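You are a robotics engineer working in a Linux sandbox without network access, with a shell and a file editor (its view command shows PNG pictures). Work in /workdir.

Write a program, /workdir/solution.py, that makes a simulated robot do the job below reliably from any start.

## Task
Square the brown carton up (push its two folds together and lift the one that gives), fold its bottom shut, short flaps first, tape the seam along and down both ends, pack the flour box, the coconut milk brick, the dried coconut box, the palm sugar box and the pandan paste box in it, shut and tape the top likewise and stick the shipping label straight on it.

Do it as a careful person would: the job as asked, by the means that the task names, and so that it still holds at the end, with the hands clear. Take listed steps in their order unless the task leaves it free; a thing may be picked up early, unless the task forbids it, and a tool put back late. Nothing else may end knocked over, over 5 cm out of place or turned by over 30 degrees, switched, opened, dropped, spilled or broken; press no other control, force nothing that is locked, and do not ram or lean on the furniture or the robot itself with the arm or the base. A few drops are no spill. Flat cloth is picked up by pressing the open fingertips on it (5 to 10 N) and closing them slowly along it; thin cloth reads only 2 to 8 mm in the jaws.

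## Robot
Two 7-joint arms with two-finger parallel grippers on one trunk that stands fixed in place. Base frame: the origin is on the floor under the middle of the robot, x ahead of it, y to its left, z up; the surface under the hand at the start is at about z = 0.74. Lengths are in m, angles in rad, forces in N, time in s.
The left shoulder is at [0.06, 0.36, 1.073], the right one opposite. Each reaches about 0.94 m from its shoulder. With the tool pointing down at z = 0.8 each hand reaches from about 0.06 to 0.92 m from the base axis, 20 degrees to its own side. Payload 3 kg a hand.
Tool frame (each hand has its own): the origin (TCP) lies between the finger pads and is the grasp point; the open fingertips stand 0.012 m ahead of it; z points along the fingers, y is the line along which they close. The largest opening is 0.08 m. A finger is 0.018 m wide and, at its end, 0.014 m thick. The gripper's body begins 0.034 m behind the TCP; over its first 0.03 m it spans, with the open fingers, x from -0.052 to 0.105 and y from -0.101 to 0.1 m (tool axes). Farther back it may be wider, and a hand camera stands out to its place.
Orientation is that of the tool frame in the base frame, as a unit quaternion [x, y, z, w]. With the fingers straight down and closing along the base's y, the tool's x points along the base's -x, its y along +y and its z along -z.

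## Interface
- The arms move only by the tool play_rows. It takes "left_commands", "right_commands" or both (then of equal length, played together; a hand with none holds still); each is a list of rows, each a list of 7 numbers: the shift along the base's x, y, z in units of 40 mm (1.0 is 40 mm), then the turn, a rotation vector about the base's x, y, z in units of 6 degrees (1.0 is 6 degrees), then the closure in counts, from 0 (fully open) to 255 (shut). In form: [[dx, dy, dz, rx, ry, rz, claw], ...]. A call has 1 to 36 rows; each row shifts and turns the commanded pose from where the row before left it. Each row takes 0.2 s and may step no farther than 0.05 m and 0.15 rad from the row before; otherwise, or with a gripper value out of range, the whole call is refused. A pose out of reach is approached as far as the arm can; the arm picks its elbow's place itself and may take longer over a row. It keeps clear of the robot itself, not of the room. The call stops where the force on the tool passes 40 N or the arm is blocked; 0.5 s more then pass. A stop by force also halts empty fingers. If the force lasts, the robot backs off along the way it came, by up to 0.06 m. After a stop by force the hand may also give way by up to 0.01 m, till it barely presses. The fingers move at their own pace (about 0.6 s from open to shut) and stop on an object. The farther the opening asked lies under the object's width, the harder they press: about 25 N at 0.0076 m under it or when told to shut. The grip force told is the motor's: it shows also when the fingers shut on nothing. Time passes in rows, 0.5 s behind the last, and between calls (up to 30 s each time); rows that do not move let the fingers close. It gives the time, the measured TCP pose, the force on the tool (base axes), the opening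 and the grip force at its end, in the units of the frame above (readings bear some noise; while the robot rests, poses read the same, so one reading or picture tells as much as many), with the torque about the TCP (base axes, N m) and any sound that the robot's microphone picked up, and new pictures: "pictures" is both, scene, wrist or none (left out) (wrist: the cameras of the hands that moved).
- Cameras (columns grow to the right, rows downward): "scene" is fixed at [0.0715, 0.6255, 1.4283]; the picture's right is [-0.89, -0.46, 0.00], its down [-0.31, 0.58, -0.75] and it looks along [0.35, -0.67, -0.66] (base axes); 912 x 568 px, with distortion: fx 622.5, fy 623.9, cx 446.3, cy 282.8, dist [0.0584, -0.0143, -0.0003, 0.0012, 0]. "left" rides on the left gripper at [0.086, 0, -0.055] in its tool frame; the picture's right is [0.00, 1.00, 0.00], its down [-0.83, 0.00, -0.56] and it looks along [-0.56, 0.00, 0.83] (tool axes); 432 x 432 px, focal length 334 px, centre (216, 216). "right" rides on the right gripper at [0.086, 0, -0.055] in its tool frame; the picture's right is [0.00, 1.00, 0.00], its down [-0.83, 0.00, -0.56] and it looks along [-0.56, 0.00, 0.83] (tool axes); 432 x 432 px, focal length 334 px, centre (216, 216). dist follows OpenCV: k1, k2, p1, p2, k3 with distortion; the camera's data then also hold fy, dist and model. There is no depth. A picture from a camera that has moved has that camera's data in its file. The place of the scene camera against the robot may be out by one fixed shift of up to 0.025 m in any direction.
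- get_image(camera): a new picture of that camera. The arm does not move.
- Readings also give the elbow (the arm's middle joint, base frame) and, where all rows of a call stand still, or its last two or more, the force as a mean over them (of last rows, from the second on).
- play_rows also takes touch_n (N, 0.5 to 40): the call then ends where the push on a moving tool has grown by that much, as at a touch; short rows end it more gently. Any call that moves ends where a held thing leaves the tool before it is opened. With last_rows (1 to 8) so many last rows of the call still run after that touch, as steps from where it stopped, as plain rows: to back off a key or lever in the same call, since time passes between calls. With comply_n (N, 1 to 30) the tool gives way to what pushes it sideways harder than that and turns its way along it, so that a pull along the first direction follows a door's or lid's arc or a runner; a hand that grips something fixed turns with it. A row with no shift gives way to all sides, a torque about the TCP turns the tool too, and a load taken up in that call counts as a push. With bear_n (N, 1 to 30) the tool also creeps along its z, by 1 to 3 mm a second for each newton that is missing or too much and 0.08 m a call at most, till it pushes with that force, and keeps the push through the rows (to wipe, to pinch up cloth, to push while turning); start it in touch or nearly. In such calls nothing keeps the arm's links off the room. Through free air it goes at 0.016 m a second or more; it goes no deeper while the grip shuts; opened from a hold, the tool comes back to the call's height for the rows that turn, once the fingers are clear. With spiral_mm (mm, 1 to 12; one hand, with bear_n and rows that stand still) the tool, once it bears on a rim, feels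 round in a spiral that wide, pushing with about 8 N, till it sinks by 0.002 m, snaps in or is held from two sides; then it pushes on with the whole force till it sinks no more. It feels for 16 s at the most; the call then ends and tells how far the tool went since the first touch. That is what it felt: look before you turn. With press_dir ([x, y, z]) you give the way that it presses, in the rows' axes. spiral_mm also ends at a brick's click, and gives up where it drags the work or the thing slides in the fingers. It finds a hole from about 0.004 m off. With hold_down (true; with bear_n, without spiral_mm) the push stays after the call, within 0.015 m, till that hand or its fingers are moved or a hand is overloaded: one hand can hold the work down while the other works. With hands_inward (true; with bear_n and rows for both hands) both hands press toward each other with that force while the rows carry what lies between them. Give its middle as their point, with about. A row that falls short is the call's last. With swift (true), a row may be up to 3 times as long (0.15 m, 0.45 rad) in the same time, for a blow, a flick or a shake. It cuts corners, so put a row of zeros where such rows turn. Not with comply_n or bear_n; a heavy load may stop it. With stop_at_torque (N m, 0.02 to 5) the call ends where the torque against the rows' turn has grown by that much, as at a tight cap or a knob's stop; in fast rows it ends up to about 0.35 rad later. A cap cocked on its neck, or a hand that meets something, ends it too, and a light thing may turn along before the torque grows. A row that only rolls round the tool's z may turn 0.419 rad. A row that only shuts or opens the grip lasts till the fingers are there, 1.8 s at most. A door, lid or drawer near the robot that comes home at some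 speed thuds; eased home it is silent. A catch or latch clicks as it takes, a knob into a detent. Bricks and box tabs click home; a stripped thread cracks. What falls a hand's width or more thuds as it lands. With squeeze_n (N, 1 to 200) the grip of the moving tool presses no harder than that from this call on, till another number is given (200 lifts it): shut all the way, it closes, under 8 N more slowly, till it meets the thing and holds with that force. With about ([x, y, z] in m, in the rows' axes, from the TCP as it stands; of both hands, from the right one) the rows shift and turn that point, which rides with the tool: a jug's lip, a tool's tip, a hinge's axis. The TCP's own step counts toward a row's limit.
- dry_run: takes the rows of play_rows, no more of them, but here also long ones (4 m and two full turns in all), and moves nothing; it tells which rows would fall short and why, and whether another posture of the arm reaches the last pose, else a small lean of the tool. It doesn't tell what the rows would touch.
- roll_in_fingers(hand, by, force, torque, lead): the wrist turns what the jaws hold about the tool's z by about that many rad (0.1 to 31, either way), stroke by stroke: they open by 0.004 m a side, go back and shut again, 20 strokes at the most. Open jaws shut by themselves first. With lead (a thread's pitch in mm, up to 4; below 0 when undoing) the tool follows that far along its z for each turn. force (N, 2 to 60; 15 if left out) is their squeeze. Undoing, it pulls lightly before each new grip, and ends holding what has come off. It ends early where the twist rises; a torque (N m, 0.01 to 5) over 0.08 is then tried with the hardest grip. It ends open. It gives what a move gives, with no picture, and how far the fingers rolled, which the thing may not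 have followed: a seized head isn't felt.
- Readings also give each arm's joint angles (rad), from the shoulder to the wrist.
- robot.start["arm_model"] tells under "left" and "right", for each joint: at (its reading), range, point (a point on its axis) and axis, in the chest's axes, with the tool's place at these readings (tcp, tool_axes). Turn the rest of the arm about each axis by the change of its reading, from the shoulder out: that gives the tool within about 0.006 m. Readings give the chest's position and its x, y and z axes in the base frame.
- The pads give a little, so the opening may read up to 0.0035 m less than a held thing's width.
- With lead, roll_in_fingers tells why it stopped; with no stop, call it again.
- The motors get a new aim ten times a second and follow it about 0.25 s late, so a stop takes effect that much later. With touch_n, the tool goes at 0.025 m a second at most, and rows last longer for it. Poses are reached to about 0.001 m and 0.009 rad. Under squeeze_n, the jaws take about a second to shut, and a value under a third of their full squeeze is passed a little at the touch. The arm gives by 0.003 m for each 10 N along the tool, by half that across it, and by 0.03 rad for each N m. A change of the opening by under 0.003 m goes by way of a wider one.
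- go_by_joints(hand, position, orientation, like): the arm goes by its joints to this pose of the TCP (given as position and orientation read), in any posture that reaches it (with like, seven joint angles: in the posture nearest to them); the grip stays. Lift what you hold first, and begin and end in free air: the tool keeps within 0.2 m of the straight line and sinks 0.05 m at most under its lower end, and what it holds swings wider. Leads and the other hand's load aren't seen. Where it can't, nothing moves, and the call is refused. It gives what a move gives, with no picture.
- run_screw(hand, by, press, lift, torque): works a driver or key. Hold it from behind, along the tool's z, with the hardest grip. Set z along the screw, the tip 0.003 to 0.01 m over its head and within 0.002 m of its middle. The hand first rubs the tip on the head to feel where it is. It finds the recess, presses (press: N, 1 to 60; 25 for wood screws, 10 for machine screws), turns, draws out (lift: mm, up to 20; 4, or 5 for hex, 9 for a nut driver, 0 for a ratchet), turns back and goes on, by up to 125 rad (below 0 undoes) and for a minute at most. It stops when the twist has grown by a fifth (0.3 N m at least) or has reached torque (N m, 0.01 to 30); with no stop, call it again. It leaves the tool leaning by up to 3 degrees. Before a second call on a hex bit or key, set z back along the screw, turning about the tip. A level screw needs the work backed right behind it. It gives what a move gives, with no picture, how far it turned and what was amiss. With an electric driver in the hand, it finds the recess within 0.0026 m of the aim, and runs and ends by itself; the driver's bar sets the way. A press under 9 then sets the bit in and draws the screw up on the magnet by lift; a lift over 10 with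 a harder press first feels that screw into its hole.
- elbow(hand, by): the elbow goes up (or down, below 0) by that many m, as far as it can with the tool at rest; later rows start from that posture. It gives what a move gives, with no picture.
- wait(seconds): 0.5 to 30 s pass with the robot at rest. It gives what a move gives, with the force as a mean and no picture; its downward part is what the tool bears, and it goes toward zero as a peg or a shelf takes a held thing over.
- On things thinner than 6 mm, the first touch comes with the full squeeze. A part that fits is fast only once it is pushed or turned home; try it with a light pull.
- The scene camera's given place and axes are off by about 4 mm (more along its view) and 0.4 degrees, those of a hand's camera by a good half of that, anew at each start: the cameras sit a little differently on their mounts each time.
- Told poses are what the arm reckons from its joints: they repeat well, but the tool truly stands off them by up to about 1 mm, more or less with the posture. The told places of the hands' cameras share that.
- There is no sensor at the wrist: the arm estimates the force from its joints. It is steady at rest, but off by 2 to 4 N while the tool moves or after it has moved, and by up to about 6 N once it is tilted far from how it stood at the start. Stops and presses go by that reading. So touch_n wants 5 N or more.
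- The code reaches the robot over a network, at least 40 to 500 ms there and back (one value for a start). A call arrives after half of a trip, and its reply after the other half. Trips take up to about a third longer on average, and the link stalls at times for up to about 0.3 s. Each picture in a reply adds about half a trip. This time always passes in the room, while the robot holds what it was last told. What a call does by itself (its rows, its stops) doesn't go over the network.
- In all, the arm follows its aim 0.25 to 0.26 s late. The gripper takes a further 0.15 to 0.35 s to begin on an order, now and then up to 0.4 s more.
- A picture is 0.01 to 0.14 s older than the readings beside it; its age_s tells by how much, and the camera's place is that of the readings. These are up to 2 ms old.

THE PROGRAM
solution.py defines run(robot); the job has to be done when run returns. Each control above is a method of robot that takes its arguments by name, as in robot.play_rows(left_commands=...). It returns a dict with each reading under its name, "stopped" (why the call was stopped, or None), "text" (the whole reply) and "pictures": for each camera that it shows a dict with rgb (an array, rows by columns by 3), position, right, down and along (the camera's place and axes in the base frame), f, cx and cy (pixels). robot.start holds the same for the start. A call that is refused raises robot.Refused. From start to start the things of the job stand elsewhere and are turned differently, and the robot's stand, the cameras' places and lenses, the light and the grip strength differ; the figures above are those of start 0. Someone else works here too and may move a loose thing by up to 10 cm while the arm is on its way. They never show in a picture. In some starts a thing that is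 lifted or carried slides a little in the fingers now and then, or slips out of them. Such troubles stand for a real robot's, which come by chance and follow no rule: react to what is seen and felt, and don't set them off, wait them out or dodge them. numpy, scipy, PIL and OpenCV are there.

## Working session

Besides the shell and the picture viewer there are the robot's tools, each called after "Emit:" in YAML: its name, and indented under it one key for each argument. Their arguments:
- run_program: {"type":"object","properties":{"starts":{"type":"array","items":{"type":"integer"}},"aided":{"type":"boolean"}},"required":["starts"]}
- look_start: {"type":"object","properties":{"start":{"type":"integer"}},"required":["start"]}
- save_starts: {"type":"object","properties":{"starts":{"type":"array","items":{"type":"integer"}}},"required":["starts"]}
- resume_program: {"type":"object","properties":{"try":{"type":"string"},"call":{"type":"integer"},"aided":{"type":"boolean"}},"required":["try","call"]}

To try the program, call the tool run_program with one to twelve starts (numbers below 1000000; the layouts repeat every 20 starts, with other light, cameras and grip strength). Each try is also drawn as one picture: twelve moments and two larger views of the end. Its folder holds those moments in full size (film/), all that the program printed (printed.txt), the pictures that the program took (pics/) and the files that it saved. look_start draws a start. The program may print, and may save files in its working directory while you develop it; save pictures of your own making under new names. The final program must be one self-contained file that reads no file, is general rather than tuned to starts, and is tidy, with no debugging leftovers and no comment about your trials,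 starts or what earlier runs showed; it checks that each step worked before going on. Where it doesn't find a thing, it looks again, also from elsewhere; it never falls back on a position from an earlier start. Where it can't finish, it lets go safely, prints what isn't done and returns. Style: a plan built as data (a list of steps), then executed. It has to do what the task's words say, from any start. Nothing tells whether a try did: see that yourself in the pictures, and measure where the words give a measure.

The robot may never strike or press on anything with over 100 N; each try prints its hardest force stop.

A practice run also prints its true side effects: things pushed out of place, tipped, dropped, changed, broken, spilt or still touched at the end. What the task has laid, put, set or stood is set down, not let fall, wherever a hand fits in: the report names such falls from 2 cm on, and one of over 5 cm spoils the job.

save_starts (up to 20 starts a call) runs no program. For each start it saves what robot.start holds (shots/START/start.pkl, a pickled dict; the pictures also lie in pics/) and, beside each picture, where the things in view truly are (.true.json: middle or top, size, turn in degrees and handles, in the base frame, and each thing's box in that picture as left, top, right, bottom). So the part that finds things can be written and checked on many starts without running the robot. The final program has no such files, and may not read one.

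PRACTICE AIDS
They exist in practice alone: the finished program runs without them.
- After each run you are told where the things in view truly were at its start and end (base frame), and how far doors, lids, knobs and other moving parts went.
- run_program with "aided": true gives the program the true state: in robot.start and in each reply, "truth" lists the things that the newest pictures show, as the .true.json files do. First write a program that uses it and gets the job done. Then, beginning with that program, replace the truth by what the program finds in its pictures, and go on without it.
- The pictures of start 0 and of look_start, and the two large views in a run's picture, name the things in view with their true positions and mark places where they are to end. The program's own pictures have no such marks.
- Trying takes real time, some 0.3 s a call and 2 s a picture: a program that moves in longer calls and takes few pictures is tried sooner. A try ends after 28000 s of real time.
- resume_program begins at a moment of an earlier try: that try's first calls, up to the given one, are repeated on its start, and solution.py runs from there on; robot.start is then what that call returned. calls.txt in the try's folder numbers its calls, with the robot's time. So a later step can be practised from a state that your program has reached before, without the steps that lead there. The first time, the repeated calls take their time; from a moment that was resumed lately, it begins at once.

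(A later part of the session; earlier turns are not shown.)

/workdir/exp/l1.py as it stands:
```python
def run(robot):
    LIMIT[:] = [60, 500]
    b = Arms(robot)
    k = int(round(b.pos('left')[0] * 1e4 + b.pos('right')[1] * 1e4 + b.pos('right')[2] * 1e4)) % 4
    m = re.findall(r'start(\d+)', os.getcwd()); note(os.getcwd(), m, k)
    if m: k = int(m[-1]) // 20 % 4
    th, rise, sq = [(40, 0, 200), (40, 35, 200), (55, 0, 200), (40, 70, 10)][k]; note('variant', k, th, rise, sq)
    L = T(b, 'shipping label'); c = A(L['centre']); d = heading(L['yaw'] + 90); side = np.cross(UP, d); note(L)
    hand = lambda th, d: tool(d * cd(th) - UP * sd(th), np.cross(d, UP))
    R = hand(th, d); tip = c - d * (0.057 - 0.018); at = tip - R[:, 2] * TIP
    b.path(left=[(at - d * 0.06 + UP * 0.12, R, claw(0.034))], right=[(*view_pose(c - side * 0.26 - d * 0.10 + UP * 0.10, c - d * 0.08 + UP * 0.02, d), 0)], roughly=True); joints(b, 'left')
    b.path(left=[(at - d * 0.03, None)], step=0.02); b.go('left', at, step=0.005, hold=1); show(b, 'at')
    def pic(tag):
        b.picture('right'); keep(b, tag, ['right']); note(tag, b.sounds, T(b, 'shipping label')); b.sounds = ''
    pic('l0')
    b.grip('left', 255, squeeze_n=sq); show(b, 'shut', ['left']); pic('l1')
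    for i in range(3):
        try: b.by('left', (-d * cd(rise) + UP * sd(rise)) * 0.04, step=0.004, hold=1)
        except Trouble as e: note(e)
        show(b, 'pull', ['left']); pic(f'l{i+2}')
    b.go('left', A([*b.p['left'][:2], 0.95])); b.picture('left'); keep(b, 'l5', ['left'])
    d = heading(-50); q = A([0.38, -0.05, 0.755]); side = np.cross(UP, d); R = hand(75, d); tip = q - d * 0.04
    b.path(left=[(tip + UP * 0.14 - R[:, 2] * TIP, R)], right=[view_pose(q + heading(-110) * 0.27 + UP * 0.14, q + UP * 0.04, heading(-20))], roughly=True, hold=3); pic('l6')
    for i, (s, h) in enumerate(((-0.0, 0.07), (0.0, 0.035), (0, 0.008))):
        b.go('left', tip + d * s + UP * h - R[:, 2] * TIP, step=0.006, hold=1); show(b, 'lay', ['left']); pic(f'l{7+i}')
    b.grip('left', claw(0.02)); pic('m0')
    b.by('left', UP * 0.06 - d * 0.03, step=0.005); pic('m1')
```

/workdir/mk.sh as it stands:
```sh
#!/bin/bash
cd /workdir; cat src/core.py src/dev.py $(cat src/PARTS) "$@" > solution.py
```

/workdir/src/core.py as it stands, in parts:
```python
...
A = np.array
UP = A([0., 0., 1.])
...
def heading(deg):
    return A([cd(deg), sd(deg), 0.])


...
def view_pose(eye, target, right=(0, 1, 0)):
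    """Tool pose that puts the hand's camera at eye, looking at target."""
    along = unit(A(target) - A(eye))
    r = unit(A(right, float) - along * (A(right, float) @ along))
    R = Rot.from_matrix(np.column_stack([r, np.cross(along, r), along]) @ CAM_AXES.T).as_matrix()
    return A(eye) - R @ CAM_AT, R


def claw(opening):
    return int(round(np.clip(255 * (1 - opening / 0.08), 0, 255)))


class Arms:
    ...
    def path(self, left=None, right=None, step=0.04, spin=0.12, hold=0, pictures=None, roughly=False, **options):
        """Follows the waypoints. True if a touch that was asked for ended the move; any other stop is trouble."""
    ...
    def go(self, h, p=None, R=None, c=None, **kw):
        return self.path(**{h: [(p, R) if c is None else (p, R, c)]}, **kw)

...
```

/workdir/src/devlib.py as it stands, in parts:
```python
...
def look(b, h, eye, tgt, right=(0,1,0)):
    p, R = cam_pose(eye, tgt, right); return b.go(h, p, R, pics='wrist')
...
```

```bash
cd /workdir; python3 - <<'E'
s=open('exp/l1.py').read()
s=s.replace("    b.path(left=[(at - d * 0.06 + UP * 0.12, R, claw(0.034))], right=[(*view_pose(c - side * 0.26 - d * 0.10 + UP * 0.10, c - d * 0.08 + UP * 0.02, d), 0)], roughly=True)",
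"    look = lambda e, t: view_pose(e, t, np.cross(UP, A(t) - A(e)))\n    b.path(left=[(A([0.42, 0.3, 1.0]), None)], right=[(A([0.42, -0.2, 1.0]), None)])\n    b.path(left=[(at - d * 0.06 + UP * 0.12, R, claw(0.034))], right=[(*look([0.58, -0.03, 0.90], c - d * 0.08 + UP * 0.01), 0)], roughly=True)")
s=s.replace("right=[view_pose(q + heading(-110) * 0.27 + UP * 0.14, q + UP * 0.04, heading(-20))]","right=[look(A([0.42, -0.33, 0.90]), q + UP * 0.04)]")
s=s.replace("d = heading(-50); q = A([0.38, -0.05, 0.755])","b.go('right', A([0.42, -0.3, 1.05]))\n    d = heading(-10); q = A([0.41, 0.0, 0.753])")
s=s.replace("[(40, 0, 200), (40, 35, 200), (55, 0, 200), (40, 70, 10)]","[(40, 0, 200), (40, 45, 200), (55, 20, 200), (40, 70, 10)]")
open('exp/l1.py','w').write(s)
E
./mk.sh exp/l1.py
```

```text
(no output)
```

Emit:
run_program:
  starts: [0,20,40]
  aided: true

```text
start 0: the program crashed; ended at 11 s after 5 calls; force stops 0; side effects: none; picture: runs/051_start0/film.png
truly, at the start (base frame, m): brown carton middle [0.381, 0.005, 0.742], turned -93.0 degrees; flour box middle [0.417, 0.195, 0.76], turned -4.0 degrees; brown carton inside top [0.336, 0.007, 0.828], turned -93.0 degrees; coconut milk brick middle [0.331, 0.293, 0.758], turned -34.0 degrees; dried coconut box middle [0.582, -0.023, 0.759], turned -81.0 degrees; palm sugar box middle [0.593, -0.243, 0.757], turned -92.0 degrees; pandan paste box middle [0.42, 0.302, 0.757], turned 89.0 degrees; shipping label middle [0.65, 0.249, 0.815], turned -60.0 degrees; carton leaflet middle [0.766, -0.047, 0.873], turned -90.0 degrees; wooden pusher middle [0.453, 0.425, 0.781], turned -90.0 degrees; brown carton back top flap middle [0.465, -0.17, 0.752], turned to 0.0 degrees (shut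 90.0, open 0.0); label feeder middle [0.672, 0.262, 0.777], turned -60.0 degrees; red tape gun middle [0.522, -0.385, 0.769], turned -2.0 degrees; crank handle middle [0.34, 0.476, 0.753], turned 0.0 degrees; brown carton front top flap middle [0.475, 0.0, 0.742], turned to 0.0 degrees (shut 90.0, open 0.0); brown carton back wall middle [0.372, -0.165, 0.752], turned to 178.0 degrees (shut 90.0, open 0.0)
truly, at the end (base frame, m): brown carton middle [0.381, 0.005, 0.742], turned -93.0 degrees; flour box middle [0.417, 0.195, 0.76], turned -4.0 degrees; brown carton inside top [0.336, 0.007, 0.828], turned -93.0 degrees; coconut milk brick middle [0.331, 0.293, 0.758], turned -34.0 degrees; palm sugar box middle [0.593, -0.243, 0.757], turned -92.0 degrees; pandan paste box middle [0.42, 0.302, 0.757], turned 89.0 degrees; shipping label middle [0.65, 0.249, 0.815], turned -60.0 degrees; label feeder middle [0.672, 0.262, 0.777], turned -60.0 degrees; brown carton left top flap middle [0.473, 0.035, 0.749], turned to 0.0 degrees (shut 90.0, open 0.0); brown carton front top flap middle [0.475, 0.0, 0.742], turned to 0.0 degrees (shut 90.0, open 0.0); carton leaflet middle [0.766, -0.047, 0.873], turned -90.0 degrees; brown carton left wall middle [0.383, 0.04, 0.749], turned to 2.0 degrees (shut 90.0, open 0.0); wooden pusher middle [0.453, 0.425, 0.781], turned -90.0 degrees; brown carton back top flap middle [0.465, -0.17, 0.752], turned to 0.0 degrees (shut 90.0, open 0.0); brown carton left bottom flap middle [0.293, 0.045, 0.749], turned to 0.0 degrees (shut 90.0, open 0.0); brown carton front bottom flap middle [0.287, 0.01, 0.742], turned to 0.0 degrees (shut 90.0, open 0.0)
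truly, parts that move: brown carton back top flap turns from 90 (shut) to 0 (open) degrees: 0 at the start, 0 to 0 on the way, 0 at the end; brown carton front top flap turns from 90 (shut) to 0 (open) degrees: 0 at the start, 0 to 0 on the way, 0 at the end; brown carton back wall turns from 90 (shut) to 0 (open) degrees: 178 at the start, 178 to 178 on the way, 178 at the end; brown carton back bottom flap turns from 90 (shut) to 0 (open) degrees: 0 at the start, 0 to 0 on the way, 0 at the end; brown carton left top flap turns from 90 (shut) to 0 (open) degrees: 0 at the start, 0 to 0 on the way, 0 at the end; brown carton left wall turns from 90 (shut) to 0 (open) degrees: 2 at the start, 2 to 2 on the way, 2 at the end; brown carton left bottom flap turns from 90 (shut) to 0 (open) degrees: 0 at the start, 0 to 0 on the way, 0 at the end; brown carton front bottom flap turns from 90 (shut) to 0 (open) degrees: 0 at the start, 0 to 0 on the way, 0 at the end
Traceback (most recent call last):
  File "solution.py", line 361, in run
    pic('l0')
    ~~~^^^^^^
  File "solution.py", line 360, in pic
    b.picture('right'); keep(b, tag, ['right']); note(tag, b.sounds, T(b, 'shipping label')); b.sounds = ''
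                        ~~~~^^^^^^^^^^^^^^^^^^^
  File "solution.py", line 239, in keep
    pickle.dump(dict(b.last['pictures'][h], truth=b.last.get('truth')), open(f'{tag}_{h}.pkl', 'wb'))
                     ~~~~~~~~~~~~~~~~~~^^^
KeyError: 'right'

start 20: the program crashed; ended at 12 s after 5 calls; force stops 0; side effects: none; picture: runs/051_start20/film.png
truly, at the start (base frame, m): brown carton middle [0.381, 0.005, 0.742], turned -93.0 degrees; flour box middle [0.417, 0.195, 0.76], turned -4.0 degrees; brown carton inside top [0.336, 0.007, 0.828], turned -93.0 degrees; coconut milk brick middle [0.331, 0.293, 0.758], turned -34.0 degrees; dried coconut box middle [0.582, -0.023, 0.759], turned -81.0 degrees; palm sugar box middle [0.593, -0.243, 0.757], turned -92.0 degrees; pandan paste box middle [0.42, 0.302, 0.757], turned 89.0 degrees; shipping label middle [0.65, 0.249, 0.815], turned -60.0 degrees; brown carton back top flap middle [0.465, -0.17, 0.752], turned to 0.0 degrees (shut 90.0, open 0.0); brown carton back wall middle [0.372, -0.165, 0.752], turned to 178.0 degrees (shut 90.0, open 0.0); wooden pusher middle [0.453, 0.425, 0.781], turned -90.0 degrees; brown carton front top flap middle [0.475, 0.0, 0.742], turned to 0.0 degrees (shut 90.0, open 0.0); label feeder middle [0.672, 0.262, 0.777], turned -60.0 degrees; brown carton left top flap middle [0.473, 0.035, 0.749], turned to 0.0 degrees (shut 90.0, open 0.0); carton leaflet middle [0.766, -0.047, 0.873], turned -90.0 degrees; brown carton left wall middle [0.383, 0.04, 0.749], turned to 2.0 degrees (shut 90.0, open 0.0)
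truly, at the end (base frame, m): brown carton middle [0.381, 0.005, 0.742], turned -93.0 degrees; flour box middle [0.417, 0.195, 0.76], turned -4.0 degrees; brown carton inside top [0.336, 0.007, 0.828], turned -93.0 degrees; coconut milk brick middle [0.331, 0.293, 0.758], turned -34.0 degrees; dried coconut box middle [0.582, -0.023, 0.759], turned -81.0 degrees; palm sugar box middle [0.593, -0.243, 0.757], turned -92.0 degrees; pandan paste box middle [0.42, 0.302, 0.757], turned 89.0 degrees; shipping label middle [0.65, 0.249, 0.815], turned -60.0 degrees; label feeder middle [0.672, 0.262, 0.777], turned -60.0 degrees; brown carton left top flap middle [0.473, 0.035, 0.749], turned to 0.0 degrees (shut 90.0, open 0.0); brown carton front top flap middle [0.475, 0.0, 0.742], turned to 0.0 degrees (shut 90.0, open 0.0); carton leaflet middle [0.766, -0.047, 0.873], turned -90.0 degrees; brown carton left wall middle [0.383, 0.04, 0.749], turned to 2.0 degrees (shut 90.0, open 0.0); wooden pusher middle [0.453, 0.425, 0.781], turned -90.0 degrees; brown carton back top flap middle [0.465, -0.17, 0.752], turned to 0.0 degrees (shut 90.0, open 0.0); brown carton left bottom flap middle [0.293, 0.045, 0.749], turned to 0.0 degrees (shut 90.0, open 0.0)
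truly, parts that move: brown carton back top flap turns from 90 (shut) to 0 (open) degrees: 0 at the start, 0 to 0 on the way, 0 at the end; brown carton back wall turns from 90 (shut) to 0 (open) degrees: 178 at the start, 178 to 178 on the way, 178 at the end; brown carton front top flap turns from 90 (shut) to 0 (open) degrees: 0 at the start, 0 to 0 on the way, 0 at the end; brown carton left top flap turns from 90 (shut) to 0 (open) degrees: 0 at the start, 0 to 0 on the way, 0 at the end; brown carton left wall turns from 90 (shut) to 0 (open) degrees: 2 at the start, 2 to 2 on the way, 2 at the end; brown carton back bottom flap turns from 90 (shut) to 0 (open) degrees: 0 at the start, 0 to 0 on the way, 0 at the end; brown carton left bottom flap turns from 90 (shut) to 0 (open) degrees: 0 at the start, 0 to 0 on the way, 0 at the end
Traceback (most recent call last):
  File "solution.py", line 361, in run
    pic('l0')
    ~~~^^^^^^
  File "solution.py", line 360, in pic
    b.picture('right'); keep(b, tag, ['right']); note(tag, b.sounds, T(b, 'shipping label')); b.sounds = ''
                        ~~~~^^^^^^^^^^^^^^^^^^^
  File "solution.py", line 239, in keep
    pickle.dump(dict(b.last['pictures'][h], truth=b.last.get('truth')), open(f'{tag}_{h}.pkl', 'wb'))
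                     ~~~~~~~~~~~~~~~~~~^^^
KeyError: 'right'

start 40: the program crashed; ended at 10 s after 5 calls; force stops 0; side effects: none; picture: runs/051_start40/film.png
truly, at the start (base frame, m): flour box middle [0.417, 0.195, 0.76], turned -4.0 degrees; brown carton inside top [0.336, 0.007, 0.828], turned -93.0 degrees; coconut milk brick middle [0.331, 0.293, 0.758], turned -34.0 degrees; dried coconut box middle [0.582, -0.023, 0.759], turned -81.0 degrees; palm sugar box middle [0.593, -0.243, 0.757], turned -92.0 degrees; pandan paste box middle [0.42, 0.302, 0.757], turned 89.0 degrees; shipping label middle [0.65, 0.249, 0.815], turned -60.0 degrees; wooden pusher middle [0.453, 0.425, 0.781], turned -90.0 degrees; carton leaflet middle [0.766, -0.047, 0.873], turned -90.0 degrees; brown carton back top flap middle [0.465, -0.17, 0.752], turned to 0.0 degrees (shut 90.0, open 0.0); crank handle middle [0.34, 0.476, 0.753], turned 0.0 degrees; brown carton right top flap middle [0.459, -0.205, 0.745], turned to -0.0 degrees (shut 90.0, open 0.0); label feeder middle [0.672, 0.262, 0.777], turned -60.0 degrees; brown carton front top flap middle [0.475, 0.0, 0.742], turned to 0.0 degrees (shut 90.0, open 0.0); red tape gun middle [0.522, -0.385, 0.769], turned -2.0 degrees; brown carton back wall middle [0.372, -0.165, 0.752], turned to 178.0 degrees (shut 90.0, open 0.0)
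truly, at the end (base frame, m): flour box middle [0.417, 0.195, 0.76], turned -4.0 degrees; coconut milk brick middle [0.331, 0.293, 0.758], turned -34.0 degrees; dried coconut box middle [0.582, -0.023, 0.759], turned -81.0 degrees; palm sugar box middle [0.593, -0.243, 0.757], turned -92.0 degrees; pandan paste box middle [0.42, 0.302, 0.757], turned 89.0 degrees; shipping label middle [0.65, 0.249, 0.815], turned -60.0 degrees; label feeder middle [0.672, 0.262, 0.777], turned -60.0 degrees; brown carton left top flap middle [0.473, 0.035, 0.749], turned to 0.0 degrees (shut 90.0, open 0.0); brown carton front top flap middle [0.475, 0.0, 0.742], turned to 0.0 degrees (shut 90.0, open 0.0); carton leaflet middle [0.766, -0.047, 0.873], turned -90.0 degrees; brown carton left wall middle [0.383, 0.04, 0.749], turned to 2.0 degrees (shut 90.0, open 0.0); wooden pusher middle [0.453, 0.425, 0.781], turned -90.0 degrees; brown carton back top flap middle [0.465, -0.17, 0.752], turned to 0.0 degrees (shut 90.0, open 0.0); brown carton front bottom flap middle [0.287, 0.01, 0.742], turned to 0.0 degrees (shut 90.0, open 0.0); brown carton right top flap middle [0.459, -0.205, 0.745], turned to -0.0 degrees (shut 90.0, open 0.0); brown carton back wall middle [0.372, -0.165, 0.752], turned to 178.0 degrees (shut 90.0, open 0.0)
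truly, parts that move: brown carton back top flap turns from 90 (shut) to 0 (open) degrees: 0 at the start, 0 to 0 on the way, 0 at the end; brown carton right top flap turns from 90 (shut) to 0 (open) degrees: -0 at the start, -0 to -0 on the way, -0 at the end; brown carton front top flap turns from 90 (shut) to 0 (open) degrees: 0 at the start, 0 to 0 on the way, 0 at the end; brown carton back wall turns from 90 (shut) to 0 (open) degrees: 178 at the start, 178 to 178 on the way, 178 at the end; brown carton right wall turns from 90 (shut) to 0 (open) degrees: 2 at the start, 2 to 2 on the way, 2 at the end; brown carton back bottom flap turns from 90 (shut) to 0 (open) degrees: 0 at the start, 0 to 0 on the way, 0 at the end; brown carton right bottom flap turns from 90 (shut) to 0 (open) degrees: -0 at the start, -0 to -0 on the way, -0 at the end; brown carton left top flap turns from 90 (shut) to 0 (open) degrees: 0 at the start, 0 to 0 on the way, 0 at the end
Traceback (most recent call last):
  File "solution.py", line 361, in run
    pic('l0')
    ~~~^^^^^^
  File "solution.py", line 360, in pic
    b.picture('right'); keep(b, tag, ['right']); note(tag, b.sounds, T(b, 'shipping label')); b.sounds = ''
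                        ~~~~^^^^^^^^^^^^^^^^^^^
  File "solution.py", line 239, in keep
    pickle.dump(dict(b.last['pictures'][h], truth=b.last.get('truth')), open(f'{tag}_{h}.pkl', 'wb'))
                     ~~~~~~~~~~~~~~~~~~^^^
KeyError: 'right'
```

```bash
cd /workdir; for d in $(ls -d runs/* | tail -3); do echo $d; sed -E "s/'name': 'shipping label', //; s/'size': [^]]*], //" $d/log.txt | cut -c1-150 | head -30; done
```

```text
runs/051_start0
/workdir/runs/051_start0 ['0'] 0
variant 0 40 0 200
{'centre': [0.65, 0.249, 0.815], 'yaw': -60.0, 'tilt': 0, 'foot_top_z': [0.814, 0.816]}
    q left -1.16 -1.07 1.83 2.51 1.03 0.17 2.05 elbow 0.02 0.07 1.21
[at] t=10.7 | L 609 225 823 e 1 -0 0 0.3d F 2 1 -0 w 34.0 | R 579 72 911 e -1 -0 0 0.1d F 3 1 1 w 79.9
runs/051_start20
/workdir/runs/051_start20 ['20'] 2
variant 1 40 45 200
{'centre': [0.65, 0.249, 0.815], 'yaw': -60.0, 'tilt': 0, 'foot_top_z': [0.814, 0.816]}
    q left -1.15 -1.08 1.82 2.51 1.02 0.18 2.06 elbow 0.02 0.06 1.20
[at] t=11.6 | L 609 225 824 e 0 -0 1 0.1d F -1 -2 1 w 33.6 | R 580 71 911 e -0 -0 0 0.1d F -1 0 -1 w 80.0
runs/051_start40
/workdir/runs/051_start40 ['40'] 2
variant 2 55 20 200
{'centre': [0.65, 0.249, 0.815], 'yaw': -60.0, 'tilt': 0, 'foot_top_z': [0.814, 0.816]}
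    q left -1.21 -0.81 1.74 2.48 0.78 0.33 2.08 elbow 0.05 0.11 1.28
[at] t=10.0 | L 611 225 824 e 1 -1 -1 0.2d F 0 -0 -1 w 34.0 | R 580 71 910 e 0 -0 -1 0.2d F -2 -0 2 w 79.9
```

```bash
cd /workdir; ls; wc -l src/*.py; cat src/core.py
```

```text
__pycache__
bk.py
exp
geo.py
kin.py
lg
lgs
mk.sh
mont.py
pics
pm.py
runs
shots
solution.py
src
start0
tools.py
  190 src/core.py
  167 src/core_old.py
   49 src/dev.py
  118 src/devlib.py
   55 src/fold.py
   39 src/pack.py
  105 src/square.py
   61 src/tape.py
  784 total
import math

import cv2
import numpy as np
from scipy.spatial.transform import Rotation as Rot

A = np.array
UP = A([0., 0., 1.])
HANDS = ('left', 'right')
DOWN = A([[-1., 0., 0.], [0., 1., 0.], [0., 0., -1.]])
TIP = 0.012                                   # fingertips ahead of the TCP
CAM_AT = A([0.086, 0., -0.055])               # hand camera in the tool frame
CAM_AXES = np.column_stack([[0, 1, 0], [-0.828, 0, -0.5607], [-0.5607, 0, 0.828]])


class Trouble(Exception):
    """A step did not work out."""


class Slipped(Trouble):
    """A held thing left the fingers."""


def sd(deg):
    return np.sin(np.radians(deg))


def cd(deg):
    return np.cos(np.radians(deg))


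def unit(v):
    v = A(v, float)
    return v / np.linalg.norm(v)


def turn(axis, deg):
    return Rot.from_rotvec(unit(axis) * math.radians(deg)).as_matrix()


def heading(deg):
    return A([cd(deg), sd(deg), 0.])


def bearing(v):
    return math.degrees(math.atan2(v[1], v[0]))


def wrap(deg, period=360.):
    return (deg + period / 2) % period - period / 2


def angle_between(R0, R1):
    return math.degrees(Rot.from_matrix(R1 @ R0.T).magnitude())


def tool(z, camera):
    """Tool orientation with the fingers along z and the camera on the given side."""
    z = unit(z)
    x = unit(A(camera, float) - z * (A(camera, float) @ z))
    return np.column_stack([x, np.cross(z, x), z])


def view_pose(eye, target, right=(0, 1, 0)):
    """Tool pose that puts the hand's camera at eye, looking at target."""
    along = unit(A(target) - A(eye))
    r = unit(A(right, float) - along * (A(right, float) @ along))
    R = Rot.from_matrix(np.column_stack([r, np.cross(along, r), along]) @ CAM_AXES.T).as_matrix()
    return A(eye) - R @ CAM_AT, R


def claw(opening):
    return int(round(np.clip(255 * (1 - opening / 0.08), 0, 255)))


class Arms:
    """Moves to absolute poses on top of play_rows; keeps the commanded pose of each hand."""

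    def __init__(self, robot):
        self.robot = robot
        self.last = robot.start
        self.sounds = ''
        self.p, self.R, self.c = {}, {}, {}
        for h in HANDS:
            self.sync(h)
            self.c[h] = 255 if self.last[h + '_finger_force'] > 3 else claw(self.width(h))

    def call(self, control, **arguments):
        watchdog()
        reply = getattr(self.robot, control)(**arguments)
        if 'left_position' in reply:
            self.last = reply
        self.sounds += ' '.join(line for line in reply['text'].split('\n') if line.startswith('heard'))
        return reply

    def pos(self, h):
        return A(self.last[h + '_position'], float)

    def rot(self, h):
        return Rot.from_quat(self.last[h + '_orientation']).as_matrix()

    def force(self, h):
        return A(self.last[h + '_ft_force'], float)

    def width(self, h):
        return self.last[h + '_gripper_width']

    def joints(self, h):
        return A(self.last[h + '_joint angles'], float)

    def sync(self, h):
        self.p[h], self.R[h] = self.pos(h), self.rot(h)

    def _interpolate(self, paths, step, spin):
        """Poses and closures row by row; a waypoint is (position, orientation[, closure]), None for no change."""
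        now = {h: (self.p[h], self.R[h], self.c[h]) for h in paths}
        rows = []
        for k in range(max(map(len, paths.values()))):
            legs, n = {}, 1
            for h, path in paths.items():
                p0, R0, c0 = now[h]
                w = path[min(k, len(path) - 1)]
                p = p0 if w[0] is None else A(w[0], float)
                R = R0 if w[1] is None else w[1]
                c = w[2] if len(w) > 2 else c0
                rv = Rot.from_matrix(R @ R0.T).as_rotvec()
                n = max(n, math.ceil(np.linalg.norm(p - p0) / step - 1e-6), math.ceil(np.linalg.norm(rv) / spin - 1e-6))
                legs[h], now[h] = (p0, p - p0, R0, rv, c), (p, R, c)
            for i in range(1, n + 1):
                rows.append({h: (p0 + d * i / n, Rot.from_rotvec(rv * i / n).as_matrix() @ R0, c)
                             for h, (p0, d, R0, rv, c) in legs.items()})
        return rows

    def _commands(self, rows):
        out = {}
        for h in rows[0]:
            p0, R0, out[h + '_commands'] = self.p[h], self.R[h], []
            for row in rows:
                p, R, c = row[h]
                rv = Rot.from_matrix(R @ R0.T).as_rotvec()
                out[h + '_commands'].append([*map(float, (p - p0) / 0.04), *map(float, np.degrees(rv) / 6), int(c)])
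                p0, R0 = p, R
        return out

    def path(self, left=None, right=None, step=0.04, spin=0.12, hold=0, pictures=None, roughly=False, **options):
        """Follows the waypoints. True if a touch that was asked for ended the move; any other stop is trouble."""
        paths = {h: v for h, v in (('left', left), ('right', right)) if v is not None}
        rows = self._interpolate(paths, step, spin)
        rows += rows[-1:] * hold
        for first in range(0, len(rows), 36):
            chunk = rows[first:first + 36]
            final = first + 36 >= len(rows)
            extra = {'pictures': pictures} if pictures and final else {}
            reply = self.call('play_rows', **self._commands(chunk), **extra, **options)
            why = reply['stopped']
            for h in paths:
                self.p[h], self.R[h], self.c[h] = chunk[-1][h]
            if why:
                note('STOPPED', why)
                touched, slipped = 'as was asked' in why, 'left the tool' in why
                for h in paths if touched or slipped else HANDS:
                    self.sync(h)
                if touched:
                    return True
                raise (Slipped if slipped else Trouble)(why)
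            for h in paths:
                if f'{h} hand out of reach' in reply['text']:
                    note('SHORT', [l[:160] for l in reply['text'].split('\n') if 'short' in l])
                    missed = np.linalg.norm(self.pos(h) - self.p[h]) > 0.009 or angle_between(self.rot(h), self.R[h]) > 1.6
                    self.sync(h)
                    if missed and roughly:
                        return False
                    if missed:
                        raise Trouble(f'the {h} hand cannot get there')
        return False

    def go(self, h, p=None, R=None, c=None, **kw):
        return self.path(**{h: [(p, R) if c is None else (p, R, c)]}, **kw)

    def by(self, h, d, **kw):
        return self.go(h, self.p[h] + A(d), **kw)

    def grip(self, h, c, **kw):
        return self.go(h, None, None, c, **kw)

    def wait(self, seconds):
        self.call('wait', seconds=seconds)

    def picture(self, camera):
        return self.call('get_image', camera=camera)['pictures'][camera]
```

```bash
cd /workdir; cat src/dev.py; cat exp/l1.py; cat mk.sh; cat src/PARTS
```

```text
_log = open('log.txt', 'w')
def note(*a):
    print(*a, file=_log); _log.flush()
f3 = lambda v, n=0: " ".join(f"{x:.{n}f}" for x in v)
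def show(b, tag='', hands=HANDS):
    o = f"[{tag}] t={b.last.get('clock')}"
    for h in hands:
        e = np.degrees(Rot.from_matrix(b.rot(h) @ b.R[h].T).magnitude())
        o += f" | {h[0].upper()} {f3(b.pos(h)*1000)} e {f3((b.pos(h)-b.p[h])*1000)} {e:.1f}d F {f3(b.force(h),0)} w {b.width(h)*1000:.1f}"
    note(o)
def joints(b, h): note('    q', h, f3(b.last[h+'_joint angles'], 2), 'elbow', f3(b.last[h+'_elbow'], 2))
def T(b, name):
    l = [t for t in b.last.get('truth', []) if t['name'] == name]
    return l[0] if l else None
def true_carton(b, pic=True, tag=''):
    """centre and axes [el, ew, eh] from the truth"""
    if pic: b.picture('scene')
    side = {'front': (0, 0.0868), 'back': (0, -0.0868), 'left': (-0.1218, 0), 'right': (0.1218, 0)}
    X, Y, o = [], [], ''
    for t in sorted(b.last.get('truth', []), key=lambda t: t['name'][::-1]):
        w = t['name'].split()
        if w[:2] != ['brown', 'carton'] or w[-1] == 'inside': continue
        if len(w) == 2: X.append([*side['front'], 0]); Y.append(t['centre']); continue
        if w[2] not in side: note('??', t); continue
        if w[3] == 'wall': X.append([*side[w[2]], 0]); Y.append(t['centre'])
        else:
            X.append([*side[w[2]], (0.051 if w[2] in ('front', 'back') else 0.047) * (1 if w[3] == 'top' else -1)]); Y.append(t['pivot'])
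        o += f" {w[2][0]}{w[3][0].upper()}={t['now']:.0f}"
    X, Y = A(X), A(Y)
    if len(X) < 3: note('   carton?', o); return None
    R = Rot.align_vectors(Y - Y.mean(0), X - X.mean(0))[0].as_matrix(); c = Y.mean(0) - R @ X.mean(0)
    note(f"   {tag} C {f3(c*1000)} yaw {bearing(R[:,0]):.1f} eh {f3(R[:,2],2)} res {np.abs(X@R.T+c-Y).max()*1000:.0f}{o}")
    return c, R
import re
def dry(b, left=None, right=None):
    """one row per waypoint"""
    paths = {h: v for h, v in (('left', left), ('right', right)) if v is not None}
    n = max(len(v) for v in paths.values())
    rows = [{h: (A(v[min(k, len(v)-1)][0]), v[min(k, len(v)-1)][1], b.c[h]) for h, v in paths.items()} for k in range(n)]
    return b.robot.dry_run(**b._commands(rows))
import time, pickle, os
_t0 = time.time(); _calls = [0]; LIMIT = [400, 1500]
def watchdog():
    _calls[0] += 1
    if _calls[0] > LIMIT[0] or time.time() - _t0 > LIMIT[1]:
        note('WATCHDOG', _calls, time.time() - _t0); os._exit(3)
def keep(b, tag, cams):
    for h in cams:
        pickle.dump(dict(b.last['pictures'][h], truth=b.last.get('truth')), open(f'{tag}_{h}.pkl', 'wb'))
def run(robot):
    LIMIT[:] = [60, 500]
    b = Arms(robot)
    k = int(round(b.pos('left')[0] * 1e4 + b.pos('right')[1] * 1e4 + b.pos('right')[2] * 1e4)) % 4
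    m = re.findall(r'start(\d+)', os.getcwd()); note(os.getcwd(), m, k)
    if m: k = int(m[-1]) // 20 % 4
    th, rise, sq = [(40, 0, 200), (40, 45, 200), (55, 20, 200), (40, 70, 10)][k]; note('variant', k, th, rise, sq)
    L = T(b, 'shipping label'); c = A(L['centre']); d = heading(L['yaw'] + 90); side = np.cross(UP, d); note(L)
    hand = lambda th, d: tool(d * cd(th) - UP * sd(th), np.cross(d, UP))
    R = hand(th, d); tip = c - d * (0.057 - 0.018); at = tip - R[:, 2] * TIP
    look = lambda e, t: view_pose(e, t, np.cross(UP, A(t) - A(e)))
    b.path(left=[(A([0.42, 0.3, 1.0]), None)], right=[(A([0.42, -0.2, 1.0]), None)])
    b.path(left=[(at - d * 0.06 + UP * 0.12, R, claw(0.034))], right=[(*look([0.58, -0.03, 0.90], c - d * 0.08 + UP * 0.01), 0)], roughly=True); joints(b, 'left')
    b.path(left=[(at - d * 0.03, None)], step=0.02); b.go('left', at, step=0.005, hold=1); show(b, 'at')
    def pic(tag):
        b.picture('right'); keep(b, tag, ['right']); note(tag, b.sounds, T(b, 'shipping label')); b.sounds = ''
    pic('l0')
    b.grip('left', 255, squeeze_n=sq); show(b, 'shut', ['left']); pic('l1')
    for i in range(3):
        try: b.by('left', (-d * cd(rise) + UP * sd(rise)) * 0.04, step=0.004, hold=1)
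        except Trouble as e: note(e)
        show(b, 'pull', ['left']); pic(f'l{i+2}')
    b.go('left', A([*b.p['left'][:2], 0.95])); b.picture('left'); keep(b, 'l5', ['left'])
    b.go('right', A([0.42, -0.3, 1.05]))
    d = heading(-10); q = A([0.41, 0.0, 0.753]); side = np.cross(UP, d); R = hand(75, d); tip = q - d * 0.04
    b.path(left=[(tip + UP * 0.14 - R[:, 2] * TIP, R)], right=[look(A([0.42, -0.33, 0.90]), q + UP * 0.04)], roughly=True, hold=3); pic('l6')
    for i, (s, h) in enumerate(((-0.0, 0.07), (0.0, 0.035), (0, 0.008))):
        b.go('left', tip + d * s + UP * h - R[:, 2] * TIP, step=0.006, hold=1); show(b, 'lay', ['left']); pic(f'l{7+i}')
    b.grip('left', claw(0.02)); pic('m0')
    b.by('left', UP * 0.06 - d * 0.03, step=0.005); pic('m1')
#!/bin/bash
cd /workdir; cat src/core.py src/dev.py $(cat src/PARTS) "$@" > solution.py
src/square.py
```

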